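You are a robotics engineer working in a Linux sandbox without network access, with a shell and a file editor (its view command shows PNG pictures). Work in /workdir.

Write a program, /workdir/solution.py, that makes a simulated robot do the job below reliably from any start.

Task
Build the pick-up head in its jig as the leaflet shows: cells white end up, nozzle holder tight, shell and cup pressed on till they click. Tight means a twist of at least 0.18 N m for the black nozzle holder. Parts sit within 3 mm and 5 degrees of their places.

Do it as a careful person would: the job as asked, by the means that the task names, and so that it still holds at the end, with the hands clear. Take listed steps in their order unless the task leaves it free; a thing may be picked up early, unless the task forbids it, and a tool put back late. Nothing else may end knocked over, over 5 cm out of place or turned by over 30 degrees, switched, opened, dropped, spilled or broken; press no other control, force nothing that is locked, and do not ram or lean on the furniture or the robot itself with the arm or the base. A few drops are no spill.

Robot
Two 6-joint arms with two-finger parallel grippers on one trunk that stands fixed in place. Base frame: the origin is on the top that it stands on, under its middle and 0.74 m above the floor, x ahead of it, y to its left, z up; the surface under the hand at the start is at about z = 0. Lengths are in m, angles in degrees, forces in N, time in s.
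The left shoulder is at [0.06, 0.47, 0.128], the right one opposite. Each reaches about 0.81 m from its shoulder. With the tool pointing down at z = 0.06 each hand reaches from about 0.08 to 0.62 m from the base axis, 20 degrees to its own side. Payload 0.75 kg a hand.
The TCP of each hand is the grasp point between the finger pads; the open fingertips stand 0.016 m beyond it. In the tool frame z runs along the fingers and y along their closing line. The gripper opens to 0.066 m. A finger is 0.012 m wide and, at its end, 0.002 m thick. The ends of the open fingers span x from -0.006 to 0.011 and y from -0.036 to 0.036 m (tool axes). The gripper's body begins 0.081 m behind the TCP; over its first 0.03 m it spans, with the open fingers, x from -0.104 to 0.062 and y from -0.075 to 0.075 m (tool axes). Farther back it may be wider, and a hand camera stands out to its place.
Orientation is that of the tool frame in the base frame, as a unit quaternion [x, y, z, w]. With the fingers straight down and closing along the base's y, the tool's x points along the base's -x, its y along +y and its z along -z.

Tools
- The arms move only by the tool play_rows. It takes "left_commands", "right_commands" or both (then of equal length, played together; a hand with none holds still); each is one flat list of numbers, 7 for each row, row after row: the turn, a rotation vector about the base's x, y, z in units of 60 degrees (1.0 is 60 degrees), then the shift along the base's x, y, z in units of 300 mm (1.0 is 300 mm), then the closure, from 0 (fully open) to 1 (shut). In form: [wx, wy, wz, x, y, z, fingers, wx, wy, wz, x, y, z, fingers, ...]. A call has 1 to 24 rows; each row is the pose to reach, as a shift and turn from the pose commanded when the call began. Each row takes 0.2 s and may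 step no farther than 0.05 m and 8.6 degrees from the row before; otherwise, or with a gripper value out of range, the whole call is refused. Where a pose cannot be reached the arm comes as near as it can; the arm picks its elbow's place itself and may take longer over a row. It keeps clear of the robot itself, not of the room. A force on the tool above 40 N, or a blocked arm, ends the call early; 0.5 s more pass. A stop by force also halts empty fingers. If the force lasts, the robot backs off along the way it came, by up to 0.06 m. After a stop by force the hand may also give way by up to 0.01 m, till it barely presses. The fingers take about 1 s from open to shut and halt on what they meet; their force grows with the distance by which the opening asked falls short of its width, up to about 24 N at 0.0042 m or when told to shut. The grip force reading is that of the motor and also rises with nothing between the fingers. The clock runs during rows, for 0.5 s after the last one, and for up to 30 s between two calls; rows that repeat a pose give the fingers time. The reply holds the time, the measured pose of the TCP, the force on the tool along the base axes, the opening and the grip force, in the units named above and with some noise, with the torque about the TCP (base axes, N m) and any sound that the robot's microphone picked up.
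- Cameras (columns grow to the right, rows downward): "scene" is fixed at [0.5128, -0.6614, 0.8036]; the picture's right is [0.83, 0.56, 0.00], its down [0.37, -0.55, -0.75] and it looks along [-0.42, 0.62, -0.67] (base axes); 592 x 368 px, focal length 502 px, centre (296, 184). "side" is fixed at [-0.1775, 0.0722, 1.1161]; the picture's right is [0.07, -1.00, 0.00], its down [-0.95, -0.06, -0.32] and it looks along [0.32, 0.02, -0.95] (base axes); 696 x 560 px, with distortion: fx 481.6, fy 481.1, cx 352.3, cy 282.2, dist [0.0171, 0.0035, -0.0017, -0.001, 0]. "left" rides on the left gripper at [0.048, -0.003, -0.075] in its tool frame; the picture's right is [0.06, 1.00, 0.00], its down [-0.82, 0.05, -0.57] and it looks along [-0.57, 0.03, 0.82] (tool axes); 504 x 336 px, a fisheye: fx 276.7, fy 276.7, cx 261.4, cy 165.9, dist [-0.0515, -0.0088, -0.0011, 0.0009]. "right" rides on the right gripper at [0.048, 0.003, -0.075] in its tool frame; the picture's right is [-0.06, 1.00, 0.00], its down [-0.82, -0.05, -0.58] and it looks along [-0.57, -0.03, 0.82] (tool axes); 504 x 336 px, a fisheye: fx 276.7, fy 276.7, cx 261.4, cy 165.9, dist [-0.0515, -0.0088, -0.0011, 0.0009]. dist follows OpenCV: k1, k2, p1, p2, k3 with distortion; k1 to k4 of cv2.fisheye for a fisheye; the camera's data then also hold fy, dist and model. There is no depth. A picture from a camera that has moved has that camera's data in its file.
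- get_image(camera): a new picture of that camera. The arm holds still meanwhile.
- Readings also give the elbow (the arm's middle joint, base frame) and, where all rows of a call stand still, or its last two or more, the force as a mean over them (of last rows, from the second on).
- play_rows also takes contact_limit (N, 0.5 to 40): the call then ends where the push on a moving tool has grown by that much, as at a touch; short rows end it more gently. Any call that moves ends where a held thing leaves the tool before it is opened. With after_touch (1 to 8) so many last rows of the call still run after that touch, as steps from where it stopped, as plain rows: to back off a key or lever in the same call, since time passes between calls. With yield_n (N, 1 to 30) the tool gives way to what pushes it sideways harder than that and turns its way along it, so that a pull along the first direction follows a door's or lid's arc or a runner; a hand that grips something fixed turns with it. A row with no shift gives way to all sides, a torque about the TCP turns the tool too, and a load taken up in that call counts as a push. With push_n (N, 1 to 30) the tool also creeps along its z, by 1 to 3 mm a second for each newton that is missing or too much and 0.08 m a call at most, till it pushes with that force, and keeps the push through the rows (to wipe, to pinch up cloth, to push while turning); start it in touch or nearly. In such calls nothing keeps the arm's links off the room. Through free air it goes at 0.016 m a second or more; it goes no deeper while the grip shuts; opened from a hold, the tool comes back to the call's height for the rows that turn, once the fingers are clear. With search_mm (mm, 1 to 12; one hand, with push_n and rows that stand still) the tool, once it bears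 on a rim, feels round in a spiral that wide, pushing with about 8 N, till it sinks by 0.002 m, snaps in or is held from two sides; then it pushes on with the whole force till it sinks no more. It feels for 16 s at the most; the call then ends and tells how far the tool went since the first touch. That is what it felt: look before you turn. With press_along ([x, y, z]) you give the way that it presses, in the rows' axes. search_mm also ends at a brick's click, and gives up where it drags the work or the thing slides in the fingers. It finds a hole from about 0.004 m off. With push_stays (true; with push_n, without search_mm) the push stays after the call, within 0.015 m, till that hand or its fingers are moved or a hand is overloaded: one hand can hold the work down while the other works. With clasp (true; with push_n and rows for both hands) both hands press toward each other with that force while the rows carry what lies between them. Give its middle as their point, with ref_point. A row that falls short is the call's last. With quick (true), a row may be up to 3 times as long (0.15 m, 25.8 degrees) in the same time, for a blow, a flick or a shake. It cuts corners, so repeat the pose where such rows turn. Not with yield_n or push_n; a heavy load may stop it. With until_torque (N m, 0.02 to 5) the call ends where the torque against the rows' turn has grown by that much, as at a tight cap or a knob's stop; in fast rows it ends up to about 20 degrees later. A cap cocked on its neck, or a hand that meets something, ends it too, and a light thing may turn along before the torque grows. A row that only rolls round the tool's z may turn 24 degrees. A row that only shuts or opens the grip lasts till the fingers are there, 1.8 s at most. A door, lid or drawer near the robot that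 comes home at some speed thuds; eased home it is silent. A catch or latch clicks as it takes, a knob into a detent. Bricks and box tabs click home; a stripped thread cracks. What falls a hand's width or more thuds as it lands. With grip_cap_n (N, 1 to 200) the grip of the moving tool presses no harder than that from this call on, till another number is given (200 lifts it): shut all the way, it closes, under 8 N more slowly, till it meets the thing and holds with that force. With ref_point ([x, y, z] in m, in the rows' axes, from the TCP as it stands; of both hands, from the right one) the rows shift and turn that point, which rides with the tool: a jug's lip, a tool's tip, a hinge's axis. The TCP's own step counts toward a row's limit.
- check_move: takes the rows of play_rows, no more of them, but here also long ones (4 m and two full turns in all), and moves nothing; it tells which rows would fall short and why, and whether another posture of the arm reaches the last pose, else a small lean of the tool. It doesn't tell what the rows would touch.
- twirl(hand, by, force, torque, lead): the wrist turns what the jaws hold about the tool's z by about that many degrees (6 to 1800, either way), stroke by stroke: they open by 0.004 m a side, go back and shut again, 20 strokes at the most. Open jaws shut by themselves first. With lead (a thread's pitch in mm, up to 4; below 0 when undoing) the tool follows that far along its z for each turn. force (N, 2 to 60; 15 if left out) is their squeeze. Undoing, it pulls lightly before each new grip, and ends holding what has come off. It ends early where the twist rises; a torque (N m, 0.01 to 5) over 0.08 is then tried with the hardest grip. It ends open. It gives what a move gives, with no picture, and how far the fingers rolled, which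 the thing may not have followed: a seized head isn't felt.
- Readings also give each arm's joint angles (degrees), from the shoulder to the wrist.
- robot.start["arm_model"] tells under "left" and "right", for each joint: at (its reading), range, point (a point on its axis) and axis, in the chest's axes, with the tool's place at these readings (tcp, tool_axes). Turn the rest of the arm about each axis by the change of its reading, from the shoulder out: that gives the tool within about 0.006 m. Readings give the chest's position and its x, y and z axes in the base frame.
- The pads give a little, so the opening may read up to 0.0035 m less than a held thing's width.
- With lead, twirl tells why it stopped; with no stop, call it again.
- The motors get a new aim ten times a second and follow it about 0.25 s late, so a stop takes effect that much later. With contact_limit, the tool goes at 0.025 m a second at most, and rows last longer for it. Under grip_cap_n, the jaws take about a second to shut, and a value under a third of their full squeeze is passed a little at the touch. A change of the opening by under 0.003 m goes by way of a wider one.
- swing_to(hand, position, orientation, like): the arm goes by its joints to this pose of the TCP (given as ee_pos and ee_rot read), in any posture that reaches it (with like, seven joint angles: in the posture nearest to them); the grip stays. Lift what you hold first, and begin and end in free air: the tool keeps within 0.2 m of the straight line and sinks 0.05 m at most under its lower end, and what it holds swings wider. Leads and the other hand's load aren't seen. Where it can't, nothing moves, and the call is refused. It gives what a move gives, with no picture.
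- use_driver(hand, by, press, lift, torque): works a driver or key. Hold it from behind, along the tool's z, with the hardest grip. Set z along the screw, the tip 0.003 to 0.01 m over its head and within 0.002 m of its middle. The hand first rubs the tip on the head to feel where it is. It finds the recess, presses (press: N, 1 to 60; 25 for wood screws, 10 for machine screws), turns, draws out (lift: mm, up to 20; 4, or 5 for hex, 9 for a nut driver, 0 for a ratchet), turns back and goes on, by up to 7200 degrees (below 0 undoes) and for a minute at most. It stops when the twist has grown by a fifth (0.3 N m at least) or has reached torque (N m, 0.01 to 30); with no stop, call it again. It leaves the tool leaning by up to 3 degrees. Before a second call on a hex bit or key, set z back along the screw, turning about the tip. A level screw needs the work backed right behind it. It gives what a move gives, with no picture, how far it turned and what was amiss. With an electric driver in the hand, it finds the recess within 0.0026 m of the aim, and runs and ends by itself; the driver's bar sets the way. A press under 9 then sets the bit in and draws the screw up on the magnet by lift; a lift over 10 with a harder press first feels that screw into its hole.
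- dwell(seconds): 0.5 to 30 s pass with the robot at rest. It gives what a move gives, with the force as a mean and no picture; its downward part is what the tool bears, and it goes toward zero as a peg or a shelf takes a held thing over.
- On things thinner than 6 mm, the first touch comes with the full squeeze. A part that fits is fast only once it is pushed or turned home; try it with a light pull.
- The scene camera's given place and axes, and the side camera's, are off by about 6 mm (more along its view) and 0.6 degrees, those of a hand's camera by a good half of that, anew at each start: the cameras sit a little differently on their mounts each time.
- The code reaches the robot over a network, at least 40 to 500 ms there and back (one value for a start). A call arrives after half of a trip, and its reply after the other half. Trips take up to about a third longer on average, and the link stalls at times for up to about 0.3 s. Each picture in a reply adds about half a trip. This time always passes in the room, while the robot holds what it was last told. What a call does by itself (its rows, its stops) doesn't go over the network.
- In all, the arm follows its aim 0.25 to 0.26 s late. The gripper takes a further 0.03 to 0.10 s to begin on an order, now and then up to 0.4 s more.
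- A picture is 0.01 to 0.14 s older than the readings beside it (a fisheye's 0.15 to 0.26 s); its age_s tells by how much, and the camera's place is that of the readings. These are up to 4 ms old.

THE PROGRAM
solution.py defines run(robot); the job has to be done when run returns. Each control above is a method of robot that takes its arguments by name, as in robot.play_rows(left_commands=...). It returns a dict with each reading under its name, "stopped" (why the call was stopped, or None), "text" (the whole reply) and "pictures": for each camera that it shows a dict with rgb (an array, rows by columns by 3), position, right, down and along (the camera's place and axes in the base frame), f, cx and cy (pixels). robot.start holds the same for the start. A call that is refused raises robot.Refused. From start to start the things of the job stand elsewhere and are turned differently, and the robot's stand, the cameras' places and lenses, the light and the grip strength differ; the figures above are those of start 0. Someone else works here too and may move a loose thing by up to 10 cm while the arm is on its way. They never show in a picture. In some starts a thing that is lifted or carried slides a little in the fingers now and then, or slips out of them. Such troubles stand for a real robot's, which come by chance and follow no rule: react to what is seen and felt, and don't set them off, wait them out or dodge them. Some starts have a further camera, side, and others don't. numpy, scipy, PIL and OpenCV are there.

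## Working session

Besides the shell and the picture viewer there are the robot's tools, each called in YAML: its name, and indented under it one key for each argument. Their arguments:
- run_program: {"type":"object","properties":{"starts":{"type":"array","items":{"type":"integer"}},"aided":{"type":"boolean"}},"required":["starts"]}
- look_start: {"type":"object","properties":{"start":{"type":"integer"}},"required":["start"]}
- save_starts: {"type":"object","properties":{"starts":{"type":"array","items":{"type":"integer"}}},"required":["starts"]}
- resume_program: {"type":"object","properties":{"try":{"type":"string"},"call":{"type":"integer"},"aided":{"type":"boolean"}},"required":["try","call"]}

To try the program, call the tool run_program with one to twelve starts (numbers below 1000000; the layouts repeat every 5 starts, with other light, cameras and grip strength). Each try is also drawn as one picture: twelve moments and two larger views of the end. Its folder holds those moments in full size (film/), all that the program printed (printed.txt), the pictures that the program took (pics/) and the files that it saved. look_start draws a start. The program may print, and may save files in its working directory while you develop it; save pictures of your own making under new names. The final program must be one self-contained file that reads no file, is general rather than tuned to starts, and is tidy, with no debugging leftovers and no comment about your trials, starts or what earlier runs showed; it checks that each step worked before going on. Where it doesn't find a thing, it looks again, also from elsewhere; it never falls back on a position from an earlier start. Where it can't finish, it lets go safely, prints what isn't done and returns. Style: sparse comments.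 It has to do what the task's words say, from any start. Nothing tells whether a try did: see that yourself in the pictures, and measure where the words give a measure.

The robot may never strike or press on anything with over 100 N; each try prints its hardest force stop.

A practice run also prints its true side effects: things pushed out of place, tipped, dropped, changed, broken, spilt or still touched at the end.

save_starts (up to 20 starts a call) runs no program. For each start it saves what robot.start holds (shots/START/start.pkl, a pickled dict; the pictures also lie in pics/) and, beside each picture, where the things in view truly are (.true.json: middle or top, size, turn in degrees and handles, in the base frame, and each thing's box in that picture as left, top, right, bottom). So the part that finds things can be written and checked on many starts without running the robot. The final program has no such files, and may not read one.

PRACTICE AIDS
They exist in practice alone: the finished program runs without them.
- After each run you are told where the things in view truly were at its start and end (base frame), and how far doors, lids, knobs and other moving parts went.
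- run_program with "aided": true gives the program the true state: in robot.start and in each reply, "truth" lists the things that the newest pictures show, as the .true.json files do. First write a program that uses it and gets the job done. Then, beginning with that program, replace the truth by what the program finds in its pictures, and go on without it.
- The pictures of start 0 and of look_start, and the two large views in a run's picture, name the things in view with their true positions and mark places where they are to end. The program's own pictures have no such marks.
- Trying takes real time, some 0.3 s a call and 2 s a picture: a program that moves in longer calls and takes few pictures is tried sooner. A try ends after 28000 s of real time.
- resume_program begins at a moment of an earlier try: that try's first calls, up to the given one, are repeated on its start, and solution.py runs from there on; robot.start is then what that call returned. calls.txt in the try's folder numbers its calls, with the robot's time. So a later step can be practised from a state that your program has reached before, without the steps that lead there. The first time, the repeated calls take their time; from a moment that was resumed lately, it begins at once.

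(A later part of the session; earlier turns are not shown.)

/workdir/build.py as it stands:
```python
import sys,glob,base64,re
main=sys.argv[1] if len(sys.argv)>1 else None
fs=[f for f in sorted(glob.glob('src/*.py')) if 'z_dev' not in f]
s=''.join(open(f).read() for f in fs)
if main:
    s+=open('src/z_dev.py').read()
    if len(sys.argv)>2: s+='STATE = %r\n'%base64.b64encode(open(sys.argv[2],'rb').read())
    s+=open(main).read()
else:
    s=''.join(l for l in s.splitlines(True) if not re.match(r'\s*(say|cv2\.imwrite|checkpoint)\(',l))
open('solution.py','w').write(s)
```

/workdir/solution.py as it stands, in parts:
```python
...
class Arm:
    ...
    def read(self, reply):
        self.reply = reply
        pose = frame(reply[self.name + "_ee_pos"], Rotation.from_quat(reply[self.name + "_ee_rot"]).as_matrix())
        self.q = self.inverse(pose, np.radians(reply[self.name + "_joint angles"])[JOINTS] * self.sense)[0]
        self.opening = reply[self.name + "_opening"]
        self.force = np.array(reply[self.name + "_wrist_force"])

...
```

```bash
cd /workdir && cat src/d_arm.py src/z_dev.py x_all.py show.sh
```

```text
DOWN = np.diag([-1.0, 1.0, -1.0])
JOINTS = [0, 1, 3, 4, 5, 6]
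STIFFNESS = np.array([300, 300, 300, 40, 40, 40])
FULL_OPENING = 0.066
TIP = 0.0165
# The left finger's outline in tool axes, from its pad: outer edge, end, inner edge, then the linkage behind.
FINGER = np.array([[18.7, 21.6, -30], [9.7, 0.2, 16.8], [-0.4, -0.1, 16.1], [-21, 5.7, -40],
                   [-27, 7, -55], [-30, 60, -60], [24, 40, -52], [27, 25, -38]]) * MM


class Trouble(Exception):
    pass


class Arm:
    """Moves one arm by its joints, and keeps the model of where its hand truly is."""

    def __init__(self, robot, name):
        self.robot, self.name = robot, name
        model, chest = robot.start["arm_model"][name], np.array(robot.start["chest position"])
        self.points = np.array(model["point"])[JOINTS] + chest
        self.shoulder = self.points[1]
        self.side = np.sign(self.shoulder[1])
        # The right arm counts some joints the other way round.
        self.sense = np.array([self.side, 1, 1, self.side, 1, self.side])
        self.home = np.radians(model["at"])[JOINTS] * self.sense
        self.limits = np.radians(model["range"])[JOINTS]
        self.axes = unit(np.array(model["axis"])[JOINTS]) * self.sense[:, None]
        self.tool = frame(model["tcp"] + chest, Rotation.from_matrix(np.array(model["tool_axes"]).T).as_matrix())
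        self.offsets, self.shift, self.slack = np.zeros(6), np.zeros(3), np.zeros(6)
        self.closure, self.load, self.heard, self.bias, self.caution = 0.0, None, [], np.zeros(6), 0.0
        self.cast = np.zeros(3)
        self.read(robot.start)
        self.aim = self.forward(self.q)[0]
        camera = inv(self.aim) @ View(robot.start["pictures"][name]).pose
        self.mount = frame([0.048, -0.003 * self.side, -0.075], camera[:3, :3])
        # Rows count from the commanded pose, which this makes known.
        self.read(robot.swing_to(hand=name, position=robot.start[name + "_ee_pos"], orientation=robot.start[name + "_ee_rot"],
                                 like=robot.start[name + "_joint angles"]))

    def read(self, reply):
        self.reply = reply
        pose = frame(reply[self.name + "_ee_pos"], Rotation.from_quat(reply[self.name + "_ee_rot"]).as_matrix())
        self.q = self.inverse(pose, np.radians(reply[self.name + "_joint angles"])[JOINTS] * self.sense)[0]
        self.opening = reply[self.name + "_opening"]
        self.force = np.array(reply[self.name + "_wrist_force"])

    def chain(self, q):
        """The tool's pose, and a point and a direction for the axis of each joint."""
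        T, points, axes = np.eye(4), [], []
        for angle, point, axis in zip(q - self.home, self.points, self.axes):
            points.append(apply(T, point)), axes.append(T[:3, :3] @ axis)
            R = rot(axis * angle)
            T = T @ frame(point - R @ point, R)
        return T @ self.tool, np.array(points), np.array(axes)

    def forward(self, q):
        T, points, axes = self.chain(q)
        return T, np.vstack([np.cross(axes, T[:3, 3] - points).T, axes.T])

    def inverse(self, pose, q):
        for _ in range(30):
            T, J = self.forward(q)
            miss = gap(pose, T)
            if abs(miss).max() < 1e-6:
                break
            step = np.linalg.solve(J.T @ J + 1e-6 * np.eye(6), J.T @ miss)
            q = q + step * min(1, 0.5 / abs(step).max())
        return q, abs(miss).max() < 1e-4

    def true_pose(self, q):
        return nudged(self.forward(q + self.offsets)[0], self.slack + np.r_[self.shift, 0, 0, 0])

    @property
    def pose(self):
        return self.true_pose(self.q)

    @property
    def clicked(self):
        return self.heard[-1:] in (["snap"], ["click"])

    def joints_for(self, pose, near=None):
        """The joint readings at which the hand truly has this pose; None if it is out of reach."""
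        if near is None:
            away = pose[:3, 3] - self.shoulder
            swing = -np.arctan2(away[1], away[0])
            near = np.array([swing, 0.2, 1.8, 0, 1.2, wrap(swing + heading(pose) + np.pi)])
        q, found = self.inverse(nudged(pose, -self.slack - np.r_[self.shift, 0, 0, 0]), near + self.offsets)
        q = q - self.offsets
        inside = (q > self.limits[:, 0] + 3 * DEG).all() and (q < self.limits[:, 1] - 3 * DEG).all()
        return q if found and inside and q[2] > 22 * DEG else None

    def line(self, start, end, step):
        """Joint readings along a straight line between two sets of them."""
        a, b = self.forward(start)[0], self.forward(end)[0]
        count = int(max(np.linalg.norm(b[:3, 3] - a[:3, 3]) / step, abs(end - start)[[0, 3, 4, 5]].max() / (6 * DEG),
                        abs((end - start) @ [1, 0, 0, 0, 0, -1]) / (7 * DEG))) + 1
        path = []
        for t in np.arange(1, count + 1) / count:
            q = start + t * (end - start)
            path.append(self.inverse(frame(a[:3, 3] + t * (b - a)[:3, 3], self.forward(q)[0][:3, :3]), q)[0])
        return path

    def call(self, tool, **arguments):
        try:
            reply = getattr(self.robot, tool)(**arguments)
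        except self.robot.Refused as refusal:
            raise Trouble(f"the robot refused ({refusal})")
        self.heard += re.findall("snap|click|pop|crack", " ".join(s for s in reply["text"].splitlines() if s.startswith("heard")))
        return reply

    def play(self, aims, **options):
        """Sends poses, as the readings would give them, for the motors to aim at."""
        rows = [np.r_[d[3:] / (60 * DEG), d[:3] / 0.3, self.closure] for d in (gap(T, self.aim) for T in aims)]
        self.read(self.call("play_rows", **{self.name + "_commands": np.ravel(rows).tolist()}, **options))
        short = re.search(r"\(row (\d+):[^)]*short by ([\d.]+) m", self.reply["text"])
        if short and not self.reply["stopped"]:
            before, after = ([self.aim] + aims)[int(short[1]) - 1:][:2]
            step = gap(after, before)
            self.aim = nudged(before, step * max(0, 1 - float(short[2]) / (np.linalg.norm(step[:3]) + 1e-9)))
            self.caution += 0.003
            raise Trouble(f"the {self.name} arm fell short")
        self.aim = self.forward(self.q + self.lead(self.q))[0] if self.reply["stopped"] else aims[-1]
        return not self.reply["stopped"]

    def move(self, aims):
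        if not self.play(aims + aims[-1:]):
            raise Trouble(f"the {self.name} arm was stopped ({self.reply['stopped']})")

    def dwell(self):
        self.read(self.call("dwell", seconds=1))

    def lead(self, q, way=0):
        """How far the aims must lie from these joint readings to make up for weight, and for friction in a move."""
        reach = np.linalg.norm((self.forward(q)[0][:3, 3] - self.shoulder)[:2])
        sag = np.array([0, 0.1 + 1.7 * reach, 0.52, 0, 0, 0])
        friction = np.array([0.13, 1.7 * reach, 0.4 + 0.4 * reach, 0.07, 0.22, 0.1])
        return (way * friction - sag) * DEG - self.bias

    def follow(self, path, trust=0.0):
        """Goes through these joint readings. In free air, the share `trust` of the miss at the end is learnt."""
        aim, last, way, aims = self.inverse(self.aim, self.q)[0], self.q, np.zeros(6), [self.aim]
        for q in path:
            moving = abs(q - last) > 0.1 * DEG
            way, last = np.where(moving, np.sign(q - last), way), np.where(moving, q, last)
            aim = np.where(way != 0, q + self.lead(q, way), aim)
            before = aims[-1]
            d = gap(self.forward(aim)[0], before)
            parts = int(max(np.linalg.norm(d[:3]) / 0.048, np.linalg.norm(d[3:]) / (8.4 * DEG))) + 1
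            aims += [nudged(before, d * k / parts) for k in range(1, parts + 1)]
        for k in range(1, len(aims), 20):
            self.move(aims[k:k + 20])
        self.bias = self.bias + trust * (self.q - path[-1]).clip(-DEG, DEG)

    def reach(self, pose, near):
        q = self.joints_for(pose, near)
        if q is None:
            raise Trouble(f"the {self.name} arm cannot reach {pose[:3, 3].round(3)}")
        return q

    def glide(self, pose, step=0.03):
        self.follow(self.line(self.q, self.reach(pose, self.q), step))

    def shove(self, d):
        """Nudges the aim. Small steps one way are followed far better than a move there and back."""
        count = int(np.clip(np.linalg.norm(d[:3]) / 0.005 + 1, 2, 20))
        self.move([nudged(self.aim, d * k / count) for k in range(1, count + 1)])

    def sink(self, pose, tolerance=MM):
        """Comes down on a pose through free air, in steps that each take up a part of the miss."""
        for _ in range(14):
            miss = gap(pose, self.pose)
            if self.force[2] > 8:
                break
            say('  sink', -miss / U6, self.force)
            if miss[2] > -0.8 * tolerance and np.hypot(*miss[:2]) < tolerance:
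                return True
            step = 0.6 * miss
            step[2] = min(0.65 * miss[2] + 0.8 * max(np.hypot(*miss[:2]) - tolerance, 0), -0.3 * MM)
            self.shove(step)
        return False

    def lean_on(self, point, force):
        """Makes the soft joints press straight down on a point with about this much more force."""
        T, J = self.forward(self.q + self.offsets)
        q = self.inverse(self.aim, self.q)[0] - force * (lever(point - T[:3, 3]) @ J)[2] / STIFFNESS
        self.play([self.forward(q)[0]] * 2)

    def feel(self, width, force):
        """Lets the robot feel round for the hole under what the hand holds, and push it in."""
        self.play([self.aim] * 2, push_n=force, search_mm=width / MM, press_along=[0, 0, -1])
        say('  feel', tail(self.reply))
        self.aim = self.forward(self.q + self.lead(self.q))[0]

    def relax(self):
        """Sets the aim so that the arm hardly presses, and does not creep upward."""
        self.play([raised(self.forward(self.q + self.lead(self.q))[0], -MM)] * 2)

    def roll(self, angle, step=8 * DEG, **options):
        """Turns the hand about its own axis. False if that is stopped."""
        pieces = int(abs(angle) / (20 * step)) + 1
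        count = int(abs(angle) / pieces / step) + 1
        turns = [standing(0, 0, angle / pieces * k / count) for k in range(1, count + 1)]
        return all(self.play([self.aim @ turn for turn in turns], **options) for _ in range(pieces))

    def twist(self, count=3):
        """The mean torque against a roll that does up a screw."""
        readings = []
        for _ in range(count):
            self.play([self.aim])
            readings.append(-np.dot(self.reply[self.name + "_wrist_torque"], self.forward(self.q)[0][:3, 2]))
        return np.mean(readings)

    def grip(self, opening, force=200):
        self.closure = float(np.clip(1 - opening / FULL_OPENING, 0, 1))
        self.play([self.aim] * 3, grip_cap_n=force)

    def picture(self):
        view = View(self.call("get_image", camera=self.name)["pictures"][self.name])
        view.arm, view.q, view.opening = self, self.q, self.opening
        return view

    def fingers(self, opening):
        return [(FINGER + [0, opening / 2, 0]) * [1, s, 1] for s in (-1, 1)]

    def mask_fingers(self, view):
        mask = np.zeros_like(view.clear)
        for corners in self.fingers(view.opening):
            X = np.linspace(corners, np.roll(corners, -1, 0), 6).transpose(1, 0, 2).reshape(-1, 3)
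            cv2.fillPoly(mask, [view.pixels(apply(inv(self.mount), X)).round().astype(np.int32)], 1)
        mask[300:] = mask[170:, :100] = mask[170:, 420:] = 1
        view.clear[cv2.dilate(mask, np.ones((7, 7))) > 0] = 0

    def find_cast(self, views):
        """Finds the camera's colour cast from the strip of table between the arms."""
        spots = np.stack(np.meshgrid(np.arange(-0.02, 0.16, 0.005), np.arange(0.05, 0.33, 0.005) * self.side, [0.0]), -1)
        tones = []
        for view in views:
            self.mask_fingers(view)
            uv = view.project(spots)
            tones.append(view.sample(view.tones, uv)[view.sees(uv)])
        self.cast = np.median(np.vstack(tones), 0) - PLAIN_TABLE

    def calibrate(self, views):
        """Finds how the camera sits on the hand from where the fingers' edges show."""
        nominal, d = self.mount, np.zeros(6)
        prior = np.diag(np.r_[4 * MM, 4 * MM, 6 * MM, np.full(3, 0.4 * DEG)] ** -2.0) * 4
        spans = [(0, np.linspace(0.3, 0.95, 14)), (1, np.linspace(0.2, 0.8, 6)), (2, np.linspace(0.04, 0.7, 16))]
        for width in (22, 14, 8, 5, 3, 2, 2):
            A, b = prior.copy(), -prior @ d
            for view in views:
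                view.pose = nudged(nominal, d)
                X, t = (np.vstack(part) for part in zip(*[
                    (c[i] + (c[i + 1] - c[i]) * along[:, None], np.tile((c[i + 1] - c[i]) * s, (len(along), 1)))
                    for s, c in zip((-1, 1), self.fingers(view.opening)) for i, along in spans]))
                uv, n = view.normals(X, unit(t))
                s = np.arange(-width - 1, width + 1.01, 0.25)
                shade = view.sample(view.smooth, uv[:, None] + s[:, None] * n[:, None]).mean(-1)
                rise = (shade[:, 4:] - shade[:, :-4]) * (shade[:, :-4] < 110)
                weight = (rise - 0.7 * rise.max(1, keepdims=True)).clip(0) * (abs(s[2:-2] - s[2:-2][rise.argmax(1), None]) < 1.3)
                miss = weight @ s[2:-2] / (weight.sum(1) + 1e-9)
                weight = (rise.max(1) > 8) / (1 + (miss / (width / 4)) ** 2) * 2 / width
                J = -view.slopes(X, n, view.pose[:3, 3])
                A, b = A + J.T @ (J * weight[:, None]), b + J.T @ (weight * miss)
            d = d + np.linalg.solve(A, b)
        self.mount = nudged(nominal, d)


import pickle, time
np.set_printoptions(suppress=True, precision=2, linewidth=200)
U6 = np.array([MM] * 3 + [DEG] * 3)
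LOG = []
def overlay(view, bodies, s=2):
    im = cv2.resize(view.rgb[:, :, ::-1], None, fx=s, fy=s, interpolation=cv2.INTER_CUBIC)
    for b in bodies:
        if np.linalg.norm(b.middle - view.pose[:3, 3]) > 0.45: continue
        E = Edges(view, b, bodies)
        if not len(E): continue
        q, n, wt = E.measure(b.pose, 2); uv = view.project(E.placed(b.pose)[0]); r = abs(((uv - q) * n).sum(1))
        for p, a, c in zip(uv, wt, r): cv2.circle(im, tuple(np.round((p + .5) * s - .5).astype(int)), 1, (0, 0, 255) if a == 0 else (0, 255, 0) if c < .7 else (0, 255, 255), -1)
    return im
class Tap:
    def __init__(s, r): s.r = r; s.start = r.start; s.Refused = r.Refused
    def __getattr__(s, name):
        def call(**k):
            out = getattr(s.r, name)(**k); LOG.append((name, k, out)); return out
        return call

OUT = []
def say(*a):
    OUT.append(' '.join(str(x) for x in a)); open('say.txt', 'w').write('\n'.join(OUT) + '\n')
_look = Job.look
def look(self, arm, *a, **k):
    before = arm.pose
    v = _look(self, arm, *a, **k); n = sum(l[0] == 'get_image' for l in LOG)
    cv2.imwrite(f'o{n:03d}.jpg', overlay(v, self.map.known))
    say(f' look{n} c{len(LOG)}', gap(arm.pose, before) / U6, ' '.join(f'{b.kind[:4]}:{m:.2f}' for b, m in v.match.items() if m is not None), '' if not arm.load else f'held {arm.load.place[:3, 3] / MM} {arm.load.place[:2, 2] / DEG}')
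    return v
Job.look = look
def tail(r):
    return str(r['stopped']) + ' | ' + ' / '.join(l for l in r['text'].split('\n') if not l.startswith(('left_', 'right_', 'chest', 't:', 'left joints', 'right joints')))
import io, base64
STATE = None
class _P(pickle.Pickler):
    def persistent_id(s, o):
        if isinstance(o, Tap): return 'robot'
        if isinstance(o, View): return 'none'
        if isinstance(o, type) and o.__name__ in ('Job', 'Arm', 'Map', 'Body', 'Room', 'Seat'): return o.__name__
        if isinstance(o, list):
            for k, v in SHAPES.items():
                if o is v: return 'S' + k
def checkpoint(job, name):
    for a in job.arms: a.reply = {k: v for k, v in a.reply.items() if k != 'pictures'}
    _P(open(f'state_{name}.pkl', 'wb')).dump(job); say('== checkpoint', name, 'call', len(LOG), 't', LOG[-1][2].get('t') if LOG else 0)
def restore(tap):
    class U(pickle.Unpickler):
        def persistent_load(s, i): return tap if i == 'robot' else None if i == 'none' else globals()[i] if i in ('Job', 'Arm', 'Map', 'Body', 'Room', 'Seat') else SHAPES[i[1:]]
    job = U(io.BytesIO(base64.b64decode(STATE))).load()
    for b in job.map.bodies:
        for k, v in vars(Body(b.kind)).items(): vars(b).setdefault(k, v)
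    for a in job.arms: vars(a).setdefault('caution', 0.0); vars(a).setdefault('cast', np.array([0.2, -0.01, 0]))
    if not hasattr(job.room, 'side'): job.room.side, job.room.foot = 1, job.room.foot - 0.06
    return job
def truth(name):
    return [(t['centre'], t['tilt']) for t in LOG[-1][2].get('truth', []) if name in t['name']]
def resync(job, robot):
    for a in job.arms:
        a.read(robot.start); T = a.forward(a.q)[0]
        a.read(a.call('swing_to', hand=a.name, position=T[:3, 3].tolist(), orientation=Rotation.from_matrix(T[:3, :3]).as_quat().tolist())); a.aim = T
_run = run
def run(robot):
    tap = Tap(robot)
    try:
        if STATE:
            job = restore(tap)
            try: job.build(); print('done')
            except Trouble as e: print('TROUBLE', e); say('TROUBLE', e)
            job.withdraw()
        else: _run(tap)
        for a in ('left', 'right'): tap.get_image(camera=a)
    finally: pickle.dump((robot.start, LOG), open('log.pkl', 'wb'))
#!/bin/bash
grep -v "sink\|look" runs/$1/say.txt | cut -c1-170 | sed 's/None |//g; s/  */ /g; s/\(\.[0-9][0-9]\)[0-9]\{4,\}/\1/g' | awk '/ step| roll/{l=$0;n++;next}{if(n){print l, "("n")"; n=0}; print}'
```

```bash
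cd /workdir && cat src/e_map.py src/f_room.py
```

```text
def spread(shift, lift, tilt, turn):
    """Standard deviations of a nudge, from mm and degrees."""
    return np.array([shift * MM, shift * MM, lift * MM, tilt * DEG, tilt * DEG, turn * DEG])


SLACK = spread(0.8, 0.8, 0.25, 0.25)
JITTER = spread(0.15, 0.15, 0.07, 0.07)
ARM_ERRORS = np.r_[np.full(6, 3 * DEG), np.full(3, 2.5 * MM), SLACK]
ROUND = ("rest", "cell", "pump", "filter", "seal ring", "nozzle holder", "cup")
ALL_ROUND = np.arange(0, 360, 5) * DEG
Fit = namedtuple("Fit", "share edges info pull")


class Body:
    """A thing of the job; place is its pose on the bench or, while it is held, in the hand."""

    def __init__(self, kind, place=None):
        self.kind, self.solids, self.place = kind, SHAPES[kind], place
        self.holder = self.slot = None
        self.taken = self.seated = self.clicked = self.fallen = False
        self.relays = self.missed = 0
        self.height = max(s.z1 for s in self.solids)
        self.radius = max(np.hypot(*(s.half + abs(s.at))) + max(s.r, s.radius(s.z1)) for s in self.solids)
        self.pose = place

    @property
    def middle(self):
        return apply(self.pose, UP * self.height / 2)

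    def stances(self):
        """The ways it can rest on the table: upright, on its side and on its head."""
        side = max(s.r + s.half[0] for s in self.solids)
        lying = frame(UP * side, rot([0, np.pi / 2, 0])) @ frame(-UP * self.height / 2)
        ways = [np.eye(4), lying, frame(UP * self.height, rot([0, np.pi, 0]))]
        return ways[:{"seal ring": 1, "cup": 3}.get(self.kind, 2)]

    def turns(self):
        return ALL_ROUND[::2 if self.kind in ROUND else 18]

    def distance(self, X):
        X = apply(inv(self.pose), X)
        return np.min([s.distance(X) for s in self.solids], 0)

    def leeway(self, along, across):
        """The doubt that comes of sliding, by so many mm, along the bench or the pads and across them."""
        if self.holder is None:
            return np.diag((spread(1, 1, 4, 2) * along if self.fallen else spread(along, across, across, along)) ** 2)
        root = lever(self.place[:3, 3]) * [along * MM, across * MM, along * MM, across * 2 * DEG, along * 1.5 * DEG, across * 2 * DEG]
        return root @ root.T


class Map:
    """A Kalman filter over the poses of the bodies and the errors of the arms."""

    def __init__(self, arms, bodies):
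        self.arms, self.bodies = arms, bodies
        for i, arm in enumerate(arms):
            arm.slot, arm.last_look = np.arange(15) + 15 * i, arm.q
        for i, body in enumerate(bodies):
            body.slot = np.arange(6) + 15 * len(arms) + 6 * i
        self.P = np.diag(np.r_[np.tile(ARM_ERRORS, len(arms)), np.zeros(6 * len(bodies))] ** 2)
        self.random = np.random.default_rng(0)

    @property
    def known(self):
        return [b for b in self.bodies if b.place is not None]

    def refresh(self, view=None):
        for body in self.known:
            hand = body.holder
            body.pose = body.place if hand is None else hand.true_pose(view.q if view and view.arm is hand else hand.q) @ body.place
        if view:
            view.pose = view.arm.true_pose(view.q) @ view.arm.mount

    def hand_rows(self, arm, q, point):
        """How a point that rides on the hand is nudged by the state."""
        T, J = arm.forward(q + arm.offsets)
        G = np.zeros((6, len(self.P)))
        G[:, arm.slot] = lever(point - T[:3, 3]) @ np.c_[J, np.eye(6)[:, :3], np.eye(6)]
        return G

    def body_rows(self, body, point):
        G = np.zeros((6, len(self.P)))
        G[:, body.slot] = lever(point - body.pose[:3, 3])
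        return G

    def put(self, body, place, sigma, rows=None, holder=None):
        """Sets a body down anew; rows tell how its pose hangs on the rest of the state."""
        body.place, body.holder = place, holder
        rows = np.zeros((6, len(self.P))) if rows is None else rows
        cross = rows @ self.P
        own = cross @ rows.T + np.diag(sigma ** 2)
        self.P[body.slot], self.P[:, body.slot] = cross, cross.T
        self.P[np.ix_(body.slot, body.slot)] = own
        self.refresh()

    def put_on(self, body, parent, offset, sigma):
        pose = parent.pose @ offset
        self.put(body, pose, sigma, self.body_rows(parent, pose[:3, 3]))

    def loosen(self, body, along, across):
        self.P[np.ix_(body.slot, body.slot)] += body.leeway(along, across)

    def forget(self, body):
        body.place = body.holder = None

    def nudge(self, d, view):
        for arm in self.arms:
            e = d[arm.slot]
            arm.offsets, arm.shift, arm.slack = arm.offsets + e[:6], arm.shift + e[6:9], arm.slack + e[9:]
        for body in self.known:
            body.place = nudged(body.place, d[body.slot])
        self.refresh(view)

    def enter(self, view):
        """Lets the arm's slack wander as far as it has moved, and places the view."""
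        arm = view.arm
        kept = np.exp(-np.linalg.norm((view.q - arm.last_look) * [1, 1, 1, 1, 1, 0.5]) / (70 * DEG))
        slot, arm.last_look, arm.slack = arm.slot[9:], view.q, arm.slack * kept
        self.P[slot] *= kept
        self.P[:, slot] *= kept
        self.P[slot, slot] += (1 - kept ** 2) * SLACK ** 2 + JITTER ** 2
        arm.mask_fingers(view)
        view.balance(arm.cast)
        self.refresh(view)

    def seen_rows(self, view, body):
        """How the state nudges a body as this camera sees it."""
        origin = body.pose[:3, 3]
        G = self.body_rows(body, origin)
        if body.holder is view.arm:
            return np.kron(np.eye(2), view.arm.true_pose(view.q)[:3, :3]) @ G
        return G - self.hand_rows(view.arm, view.q, origin)

    def best_guess(self, view, body, doubt, others=()):
        """The nudge, among those that the doubt allows, that lays the body's edges best on the picture."""
        edges = Edges(view, body, self.known + list(others), 4.0)
        if len(edges) < 6:
            return np.zeros(6), None
        values, vectors = np.linalg.eigh(doubt)
        root = vectors * np.sqrt(values.clip(0))
        X, t = edges.placed(body.pose)
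        blur = np.sqrt(((view.slopes(X, view.normals(X, t)[1], body.pose[:3, 3]) @ root) ** 2).sum(1).mean())
        best, reach, count = np.zeros(6), 1.6, int(np.clip(25 * blur ** 2, 40, 2000))
        while True:
            trials = best + reach * np.vstack([np.zeros(6), self.random.normal(size=(count, 6))])
            scores = edges.agreement(body.pose, trials @ root.T, float(np.clip(blur * reach / 4, 1.6, 3)))
            k = (scores - 0.004 * (trials ** 2).sum(1)).argmax()
            best, reach, count = trials[k], reach / 3, 150
            if blur * reach < 0.6:
                return root @ best, scores[k]

    def fit(self, view, body, doubt):
        """Fits a body to a view, within the doubt about its pose. Gives None if too little of it shows."""
        d, score = self.best_guess(view, body, doubt)
        if score is None:
            return None
        if score < 0.25:
            return Fit(0.0, 0, None, None)
        expected = body.pose
        for width in (3.0, 2.0, 2.0):
            body.pose = nudged(expected, d)
            edges = Edges(view, body, self.known)
            body.pose = expected
            if len(edges) < 10:
                return None
            target, n, merit = edges.measure(nudged(expected, d), width)
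            # Blur and shade move all the edges of a solid in or out by a part of a pixel.
            swell = (edges.source[:, None] == np.arange(len(body.solids))) * edges.outward[:, None]
            grown = np.zeros(len(body.solids))
            for _ in range(3):
                pose = nudged(expected, d)
                X = edges.placed(pose)[0]
                miss = ((target - view.project(X)) * n).sum(1)
                J = view.slopes(X, n, pose[:3, 3])
                weight = merit / (1 + ((miss - swell @ grown) / (0.3 * width)) ** 2) * min(3.0, 120 / len(edges))
                K = np.c_[J, swell]
                A, b = K.T @ (K * weight[:, None]), K.T @ (weight * (miss + J @ d))
                own = np.linalg.inv(A[6:, 6:] + np.eye(len(grown)) / 0.4 ** 2)
                info, pull = A[:6, :6] - A[:6, 6:] @ own @ A[6:, :6], b[:6] - A[:6, 6:] @ own @ b[6:]
                gain = np.linalg.inv(np.eye(6) + info @ doubt)
                d = doubt @ gain @ pull
                grown = own @ (b[6:] - A[6:, :6] @ d)
        share = ((merit > 0) & (abs(miss - swell @ grown) < 1)).mean()
        return Fit(share if d @ gain @ pull < 45 else min(share, 0.4), len(edges), gain @ info, gain @ pull)

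    def track(self, view, body):
        """Corrects the map by one body in a view. Gives the share of its edges that match."""
        G = self.seen_rows(view, body)
        fit = self.fit(view, body, G @ self.P @ G.T)
        if fit is None:
            return None
        for slide, doubtful, sure in [] if body.seated else [(3, 0.8, 0.6), (10, 0.45, 0.7)][:1 + (body.holder is not None)]:
            if fit.share < doubtful:
                wider = self.P.copy()
                wider[np.ix_(body.slot, body.slot)] += body.leeway(slide, 0.3)
                moved = self.fit(view, body, G @ wider @ G.T)
                if moved and moved.edges > 20 and moved.share > max(fit.share + 0.15, sure):
                    fit, self.P = moved, wider
        if fit.share >= 0.45:
            cross = self.P @ G.T
            self.P = self.P - cross @ fit.info @ cross.T
            self.P = (self.P + self.P.T) / 2
            self.nudge(cross @ fit.pull, view)
        return fit.share

    def observe(self, view):
        """Updates the map from all that a view shows; view.match tells how well each body was seen."""
        self.enter(view)
        view.match = {}
        eye = view.pose[:3, 3]
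        near = [b for b in self.known if np.linalg.norm(b.middle - eye) < 0.42 and b.holder in (None, view.arm) and b.kind != "rest"]
        for body in sorted(near, key=lambda b: (b.holder is None, -b.radius / np.linalg.norm(b.middle - eye))):
            if body.holder is None:
                self.loosen(body, 0.05, 0.005)
            view.match[body] = self.track(view, body)
            if view.match[body] is not None:
                body.missed = (body.missed + 1) * (view.match[body] < 0.45)
        return view

    def choose(self, view, body, parent, guesses):
        """Tries places of a body on a parent, each with its doubt, and keeps the one that the view shows."""
        merits = []
        for place, sigma in guesses:
            self.put_on(body, parent, place, sigma)
            self.refresh(view)
            G = self.seen_rows(view, body)
            fit = self.fit(view, body, G @ self.P @ G.T)
            merits.append(fit.share * fit.edges / (fit.edges + 10) if fit else 0)
        say('  merits', np.array(merits))
        self.put_on(body, parent, *guesses[np.argmax(merits)])
        self.refresh(view)
        if (self.track(view, body) or 0) < 0.5:
            self.forget(body)
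        return body.place is not None

    def discover(self, view, group, stances, allowed):
        """Seeks a group of bodies, given with their offsets, all over a view. Gives a score and a pose."""
        self.refresh(view)
        found = []
        for stance in stances:
            stand_ins = [Body(b.kind, stance @ offset) for b, offset in group]
            kind = stand_ins[0].kind
            count = None if abs(stance[2, 2]) < 0.5 else 1 if kind in ROUND else 18 if kind == "shell" else None
            for pose in candidates(view, stand_ins, ALL_ROUND[:count], allowed):
                scores = []
                for stand_in in stand_ins:
                    stand_in.pose = pose @ stand_in.place
                for stand_in in stand_ins:
                    if stand_in.kind != "rest":
                        scores.append(self.best_guess(view, stand_in, np.diag(spread(3, 3, 1, 3) ** 2), stand_ins)[1])
                if scores[0] is not None:
                    found.append((np.mean([0.3 if s is None else s for s in scores]), pose @ stance))
        return max(found, key=lambda f: f[0], default=(0, None))


def surface(bodies, margin=0.009):
    """Points on the bodies and on the table round them, as seen from above and sorted by material."""
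    reach = max(np.linalg.norm(b.middle[:2]) + max(b.radius, b.height / 2) for b in bodies) + margin
    steps = np.arange(-reach, reach, 0.0015)
    grid = np.stack(np.meshgrid(steps, steps, [0.0]), -1).reshape(-1, 3)
    eye = 5 * UP
    rays = unit(grid - eye)
    depth, material = -eye[2] / rays[:, 2], np.zeros(len(grid), int)
    for body in bodies:
        for solid in body.solids:
            d = solid.cast(apply(inv(body.pose), eye), rays @ body.pose[:3, :3])[0]
            material[d < depth], depth = solid.material, np.minimum(d, depth)
    X = eye + rays * depth[:, None]
    outside = cv2.distanceTransform((material == 0).reshape(len(steps), -1).astype(np.uint8), cv2.DIST_L2, 3).ravel() * 0.0015
    wanted = (material > 0) | (abs(outside - 0.8 * margin) < 0.2 * margin)
    groups = [np.flatnonzero(wanted & (material == m)) for m in sorted(set(material), key=lambda m: m == 0)]
    return [(X[g[np.linspace(0, len(g) - 1, 23).astype(int)]], material[g[0]]) for g in groups if len(g) > 4]


def candidates(view, bodies, yaws, allowed, count=4):
    """The places on the table where bodies that are posed about the origin look most like what the view shows."""
    groups = surface(bodies)
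    pitch = 0.005 if len(bodies) > 1 else 0.003
    spots = np.stack(np.meshgrid(np.arange(-0.25, 0.37, pitch), np.arange(-0.43, 0.43, pitch), [0.0]), -1)[:, :, 0]
    points = np.vstack([np.c_[X, np.full(len(X), m)] for X, m in groups if m])
    key = points[np.linalg.norm(points[:, :2], axis=1).argmin()]
    uv, eye = view.project(spots + UP * key[2]), view.pose[:3, 3]
    alike = np.max([likeness(view.sample(view.tones, uv), m) for _, m in groups if m], 0)
    spots = spots[(alike > 0.15) & view.sees(uv) & allowed(spots) & (np.linalg.norm(spots - eye, axis=-1) < 1.5 * eye[2])]
    poses = np.c_[np.repeat(spots, len(yaws), 0), np.tile(yaws, len(spots))]
    score = np.zeros(len(poses))
    for part, size in ((slice(0, 23, 6), 3000), (slice(None), 300)):
        score[:] = 0
        for X, material in groups if len(poses) else []:
            c, s = np.cos(poses[:, 3:]), np.sin(poses[:, 3:])
            x, y, z = X[part].T
            uv = view.project(poses[:, None, :3] + np.stack([c * x - s * y, s * x + c * y, z + 0 * c], -1))
            seen = view.sees(uv)
            score += np.log(((likeness(view.sample(view.tones, uv), material) * seen).sum(1) + 0.02 * len(x))
                            / (seen.sum(1) + 0.2 * len(x))) / len(groups)
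        order = np.argsort(-score)[:size]
        poses, score = poses[order], score[order]
    picked = []
    for pose in poses[score > np.log(0.2)]:
        if len(picked) < count and all(np.linalg.norm(pose[:2] - p[:2]) > 0.012 or abs(wrap(pose[3] - p[3])) > 0.6 for p in picked):
            picked.append(pose)
    return [standing(x, y, yaw) for x, y, _, yaw in picked]


# Balls (x, y, z, radius) for the hand behind its fingers, the robot's leaning mast and the arms' feet.
HAND = np.array([[-85, 0, -105, 26], [-50, 0, -100, 24], [48, 0, -85, 15], [0, 0, -110, 36],
                 [0, 58, -97, 20], [0, -58, -97, 20], [0, 0, -160, 28], [0, 0, -210, 30]]) * MM
TRUNK = np.array([[0, 0, 0.012, 0.046], [0, 0, 0.05, 0.034]]
                 + [[0.02 - 0.32 * z, 0, z, 0.018] for z in np.arange(0.06, 0.5, 0.015)]
                 + [[x, y, z, r] for y in (-0.47, 0.47) for x, z, r in
                    ((0.06, 0.03, 0.065), (0.06, 0.12, 0.05), (0.06, 0.19, 0.03), (-0.07, 0.02, 0.05))])
# Going by its readings, the robot keeps these balls (four on each finger, then the hand's)
# off its mast and off these drums (x, y, half length, radius, top).
GUARDED = np.array([[4, 0, 12, 11], [3, 3, -8, 17], [0, 5, -30, 24], [1, 7, -54, 33],
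                    [-3, 53, -91, 30], [-94, 8, -114, 23], [-55, 1, -118, 22], [54, 5, -84, 11]]) * MM
MAST = np.array([[17, 0, 54], [-142, 0, 500]]) * MM
DRUMS = np.array([[50, 470, 0, 105, 85], [78, 470, 0, 99, 81], [-53, 470, 46, 60, 94], [0, 0, 0, 48, 54]]) * MM
SHOULDER_X = 0.06
LEAFLET_WIDTH = 0.42


def hand_balls(pose, opening):
    z = np.array([16, 8, 0, -8, -16, -30, -45, -65])
    back, front = np.interp(z, [-40, 16], [-21, -2]), np.interp(z, [-40, 16], [21, 10])
    thick = np.interp(z, [-45, 16], [30, 2])
    fingers = [np.c_[x * MM, s * (y * MM + opening / 2), z * MM, 0 * z]
               for x in (back, (back + front) / 2, front) for y in (0 * z, thick) for s in (-1, 1)]
    balls = np.vstack(fingers + [HAND])
    return apply(pose, balls[:, :3]), balls[:, 3]


def leave(arm, q, opening):
    """How far the arm is from where the robot refuses to go."""
    tool, joints, _ = arm.chain(q)
    balls = GUARDED + np.outer(np.arange(len(GUARDED)) < 4, [0, opening / 2, 0, 0])
    forearm = np.linspace(joints[2], apply(tool, -0.214 * UP), 12)
    X = np.vstack([apply(tool, balls[:, :3]), apply(tool, balls[:, :3] * [1, -1, 1]), forearm]) * [1, arm.side, 1]
    x, y, z = X.T[..., None]
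    side = np.hypot((abs(x - DRUMS[:, 0]) - DRUMS[:, 2]).clip(0), y - DRUMS[:, 1]) - DRUMS[:, 3]
    drums = np.hypot(side.clip(0), (z - DRUMS[:, 4]).clip(0)) + np.maximum(side, z - DRUMS[:, 4]).clip(None, 0)
    mast = np.linalg.norm(np.cross(X - MAST[0], unit(MAST[1] - MAST[0])), axis=1) - 0.017
    return (np.c_[drums, mast].min(1) - np.r_[balls[:, 3], balls[:, 3], np.full(len(forearm), 0.033)]).min()


class Room:
    """What the hands must keep clear of: the robot's trunk and the leaflets, which lean before or behind it."""

    def __init__(self):
        self.rows = np.arange(-0.34, 0.345, 0.005)
        self.side, self.foot = 0, np.full(len(self.rows), 0.28)

    def sheets(self, views, bodies, side):
        """Straight sheets on one side of the robot, each with how much of what looks like paper it covers."""
        columns = np.arange(0.09, 0.4, 0.005)
        spots = np.stack(np.meshgrid(SHOULDER_X + side * columns, self.rows, [0.0]), -1)[:, :, 0]
        seen = [(view.sees(view.project(spots)) & ~hidden(view.pose[:3, 3], spots, bodies))
                / np.linalg.norm(spots - view.pose[:3, 3], axis=-1) ** 4 for view in views]
        votes = sum(s * contrast(view.sample(view.tones, view.project(spots)), WHITE, TABLE) for s, view in zip(seen, views))
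        behind = np.cumsum((votes / (sum(seen) + 20))[:, ::-1], 1)[:, ::-1]
        for middle in self.rows[::2]:
            rows = np.flatnonzero(abs(self.rows - middle) < LEAFLET_WIDTH / 2)
            for slant in np.arange(-0.25, 0.26, 0.05):
                feet = columns[:, None] + slant * (self.rows[rows] - middle)
                scores = behind[rows, np.searchsorted(columns, feet).clip(0, len(columns) - 1)].sum(1)
                yield scores.max(), side, columns[scores.argmax()], middle, slant

    def find_leaflet(self, views, bodies):
        score, self.side, foot, middle, slant = max(max(self.sheets(views, bodies, side)) for side in (1, -1))
        say('leaflet', score, self.side, foot, middle, slant)
        beyond = (abs(self.rows - middle) - LEAFLET_WIDTH / 2 - 0.02).clip(0)
        self.foot = np.minimum(foot - 0.015 + slant * (self.rows - middle) + 3 * beyond, 0.28)

    def behind(self, X):
        """How far points lie behind the leaflet's face."""
        out = X[..., 0] - SHOULDER_X
        return ((self.side * out if self.side else abs(out)) - np.interp(X[..., 1], self.rows, self.foot) - 0.52 * X[..., 2]) * 0.89

    def crowding(self, arm, q, opening, bodies=()):
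        """Zero for a hand with room all round, about one where it comes close to touching something."""
        pose = arm.true_pose(q)
        X, r = hand_balls(pose, opening)
        trunk = (np.linalg.norm(X[:, None] - TRUNK[:, :3], axis=-1) - TRUNK[:, 3] - r[:, None]).min()
        leaflet = -(self.behind(X) + r).max()
        wanted = 0.007 + r * 0.4
        lacks = [(0.03 - trunk) / 0.015, (0.015 - leaflet) / 0.015, (0.4 * r - X[:, 2] + r).max() / 0.004,
                 (0.015 + arm.caution - leave(arm, q, opening)) / 0.008]
        lacks += [((wanted - b.distance(X) + r) / wanted).max() for b in bodies if np.linalg.norm(b.middle - pose[:3, 3]) < 0.17 + b.radius]
        return (np.clip(lacks, 0, None) ** 2).sum()


def hidden(eye, spots, bodies):
    """Which spots lie behind one of the bodies."""
    to = (spots - eye).reshape(-1, 3)
    depth = np.min([s.cast(apply(inv(b.pose), eye), unit(to) @ b.pose[:3, :3])[0] for b in bodies for s in b.solids]
                   + [np.full(len(to), np.inf)], 0)
    return (depth < np.linalg.norm(to, axis=1)).reshape(spots.shape[:-1])


def elbow_out(q):
    """How far the upper arm sticks out beyond the arm's own foot, where a wall may be."""
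    return (0.025 - 0.3 * np.sin(q[1])) * np.sin(q[0]) + 0.045 * abs(np.cos(q[0])) - 0.112


def swung(pose, point, turn):
    return frame(point, rot(turn)) @ frame(-point) @ pose


def raised(pose, height):
    return frame(UP * height) @ pose


def pointing_down(point, yaw):
    return frame(point, rot(UP * yaw) @ DOWN)


def eased(arm, pose, near=None):
    """Joint readings for a pose, with the hand leaning as far as it takes to reach it or to keep the elbow in."""
    axis = unit(np.cross(UP, pose[:3, 3] - arm.shoulder)) * (-1 if arm.joints_for(pose, near) is None else 1)
    for lean in np.arange(0, 50, 2) * DEG:
        q = arm.joints_for(swung(pose, pose[:3, 3], axis * lean), near)
        if q is not None and elbow_out(q) < 0:
            return q
```

```bash
cd /workdir && cat src/g_job.py; cat ed.py
```

```text
STATIONS = [(0.22, 0.24, 180), (0.1, 0.27, -90), (0.12, 0.22, -90), (0.13, 0.15, -90), (0.14, 0.06, -90)]


class Bench:
    """Knows where the things are, and gets the hands from place to place among them."""

    def __init__(self, robot):
        self.room = Room()
        self.arms = [Arm(robot, "left"), Arm(robot, "right")]
        self.jig, self.plate, self.rack, self.rest = map(Body, ("jig", "end plate", "rack", "rest"))
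        self.jig.seated = self.plate.seated = True
        self.parts = [Body(kind) for kind in ("cell", "cell", "pump", "shell", "filter", "seal ring", "nozzle holder", "cup")]
        cell, other_cell, pump, self.shell, self.filter, self.ring, self.holder, self.cup = self.parts
        self.map = Map(self.arms, [self.jig, self.plate, self.rack, self.rest] + self.parts)
        racked = [(b, frame([0.045 * i - 0.0675, 0, 0.004])) for i, b in enumerate((self.filter, pump, cell, other_cell))]
        self.groups = [[(self.jig, np.eye(4)), (self.plate, frame(UP * 0.008))], [(self.rack, np.eye(4))] + racked,
                       [(self.ring, frame(UP * 0.012)), (self.rest, np.eye(4))]]
        self.groups += [[(b, np.eye(4))] for b in (self.shell, self.holder, self.cup)]

    def look(self, arm):
        """Updates the map by a new picture, and seeks in it what someone has moved."""
        view = self.map.observe(arm.picture())
        for group in self.groups[1:]:
            body = group[0][0]
            if not body.taken and view.match.get(body) is not None and view.match[body] < 0.3:
                self.enter(view, [(b, offset) for b, offset in group if not b.taken])
        return view

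    def sees(self, arm, body):
        return (self.look(arm).match.get(body) or 0) >= 0.45

    def others(self, part):
        return [b for b in self.map.known if b is not part and b.holder is None]

    def headroom(self, arm, pose):
        """How far a pose has to be raised to pass over everything that stands on the bench."""
        X, r = hand_balls(pose, arm.opening)
        if arm.load:
            ends = apply(pose @ arm.load.place, [0 * UP, arm.load.height * UP])
            X, r = np.vstack([X, ends]), np.r_[r, 0.005, 0.005]
        tops = [b.middle[2] + b.height / 2 + 0.02 - 1.5 * (np.linalg.norm((X - b.middle)[:, :2], axis=1) - r - 0.05).clip(0)
                for b in self.others(None)]
        return max(0, (np.max(tops + [0.085 + 0 * r], 0) + r - X[:, 2]).max())

    def overhead(self, arm, q):
        pose = arm.true_pose(q)
        lifts = np.linspace(self.headroom(arm, pose), 0, 6)
        return next((p for p in (eased(arm, raised(pose, h), q) for h in lifts) if p is not None), q)

    def route(self, arm, end):
        """Joint readings for the way across the bench, round the mast where it is in the way."""
        near, far = (eased(arm, pointing_down([0.17, y * arm.side, 0.14], -arm.side * 70 * DEG)) for y in (0.15, -0.06))
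        routes = []
        for stops in ([], [near], [far], [near, far], [far, near]):
            keys = [arm.q] + [np.r_[q[:5], arm.q[5]] for q in stops[:1]] + [np.r_[q[:5], end[5]] for q in stops] + [end]
            path = [self.overhead(arm, q) for q in [arm.q] + [q for a, b in zip(keys, keys[1:]) for q in arm.line(a, b, 0.03)]]
            crowding = [self.room.crowding(arm, q, arm.opening) for q in path]
            worst = max(max(crowding) - max(crowding[0], crowding[-1]), 0.3)
            routes.append((worst + 0.01 * len(path), worst, path))
            if worst == 0.3:
                break
        _, worst, path = min(routes, key=lambda r: r[0])
        say('  route', len(routes), [round(r[1], 2) for r in routes], len(path))
        if worst > 4:
            raise Trouble(f"the {arm.name} arm finds no way")
        return path

    def travel(self, arm, goal, stay_up=False):
        """Up, across and down to a pose."""
        self.map.refresh()
        end = eased(arm, goal)
        if end is None:
            raise Trouble(f"the {arm.name} arm cannot reach {goal[:3, 3].round(3)}")
        across = self.route(arm, end)
        down = [] if stay_up else arm.line(across[-1], end, 0.012)
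        arm.follow(arm.line(arm.q, across[0], 0.015) + across[1:] + down, 0.25)
        self.map.refresh()

    def station(self, arm, x, y, facing, z=0.24):
        self.travel(arm, pointing_down([x, y * arm.side, z], facing * arm.side * DEG))

    def park(self, arm):
        self.station(arm, 0.28, 0.38, -30, 0.28)

    def parked(self, arm):
        return np.linalg.norm(arm.pose[:3, 3] - [0.28, 0.38 * arm.side, 0.28]) < 0.06

    def engage(self, arm):
        """Gets the other arm out of this one's way."""
        for other in self.arms:
            if other is not arm and not self.parked(other):
                self.park(other)

    def enter(self, view, group, stances=(np.eye(4),)):
        """Puts a group into the map if the view shows it."""
        body, offset = group[0]
        twins = [b.middle[:2] for b in self.others(body) if b.kind == body.kind]

        def allowed(spots):
            return np.all([self.room.behind(spots) < 0.01] + [np.linalg.norm(spots[..., :2] - t, axis=-1) > 0.025 for t in twins], 0)

        score, pose = self.map.discover(view, group, stances, allowed)
        if score < 0.45:
            return False
        before = [part.place for part, _ in group]
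        body.fallen = body.taken or pose[2, 2] < 0.5
        rows = self.map.hand_rows(view.arm, view.q, pose[:3, 3]) * np.array([1, 1, 0, 0, 0, 1])[:, None]
        self.map.put(body, pose @ offset, spread(6, 3, 8, 5) if body.fallen else spread(6, 0.1, 0.1, 4), rows)
        for part, place in group[1:]:
            self.map.put_on(part, body, inv(offset) @ place, spread(0.4, 0.1, 0.03 if part is self.plate else 0.4, 0.7))
        for part, _ in group:
            view.match[part] = part is self.rest or self.map.track(view, part)
        say('  enter', body.kind, score, view.match[body], body.middle / MM, body.pose[:3, 2])
        if (view.match[body] or 0) >= 0.45:
            return True
        for (part, _), place in zip(group, before):
            self.map.put(part, place, spread(2, 0.1, 0.1, 2))
        return False

    def enter_missing(self, view):
        for group in self.groups:
            if group[0][0].place is None:
                self.enter(view, group)

    def survey(self):
        for arm in self.arms:
            away = arm.pose[:3, 3] - arm.shoulder
            x, y, _ = arm.shoulder + away * min(1, 0.4 / np.hypot(*away[:2]))
            arm.glide(frame([min(x, 0.32), y, max(arm.pose[2, 3], 0.28)], arm.pose[:3, :3]))
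            self.park(arm)
        seen = []
        for arm in self.arms:
            views = []
            for station in STATIONS:
                self.station(arm, *station)
                views.append(arm.picture())
            self.park(arm)
            arm.find_cast(views)
            arm.calibrate(views)
            for view in views:
                self.enter_missing(self.map.observe(view))
            seen += views
        for view in seen:
            self.map.refresh(view)
        self.room.find_leaflet(seen, self.map.known)
        for body in self.map.known:
            if self.room.behind(body.pose[:3, 3]) > 0.01:
                self.map.forget(body)
        for view in seen:
            self.enter_missing(view)

    def spot(self, view, part):
        """Seeks a part all over a view, where it was laid out and on the bare table."""
        for group in self.groups:
            left = [(b, offset) for b, offset in group if b is part or not b.taken]
            if part in dict(left) and len(left) > 1 and self.enter(view, left) and (view.match[part] or 0) >= 0.45:
                return True
        self.map.forget(part)
        return part is not self.plate and self.enter(view, [(part, np.eye(4))], part.stances())

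    def seek(self, part):
        for arm in self.arms:
            self.engage(arm)
            for station in STATIONS:
                self.station(arm, *station)
                if self.spot(self.look(arm), part):
                    return
        raise Trouble(f"the {part.kind} is nowhere to be seen")
def sub(f,a,b,n=1):
    s=open(f).read(); assert s.count(a)>=1,(f,a); open(f,'w').write(s.replace(a,b) if n==0 else s.replace(a,b,n))
def between(f,a,b,new):
    s=open(f).read(); i=s.index(a); j=s.index(b,i) if b else len(s); open(f,'w').write(s[:i]+new+s[j:])
A,B,C,D,E,F,G,H,Z=['src/'+n+'.py' for n in 'a_geom b_shapes c_view d_arm e_map f_room g_job h_job z_dev'.split()]
```

```bash
cd /workdir && python3 build.py x_all.py && python3 -c "import ast;ast.parse(open('solution.py').read())"
```

```text
(no output)
```

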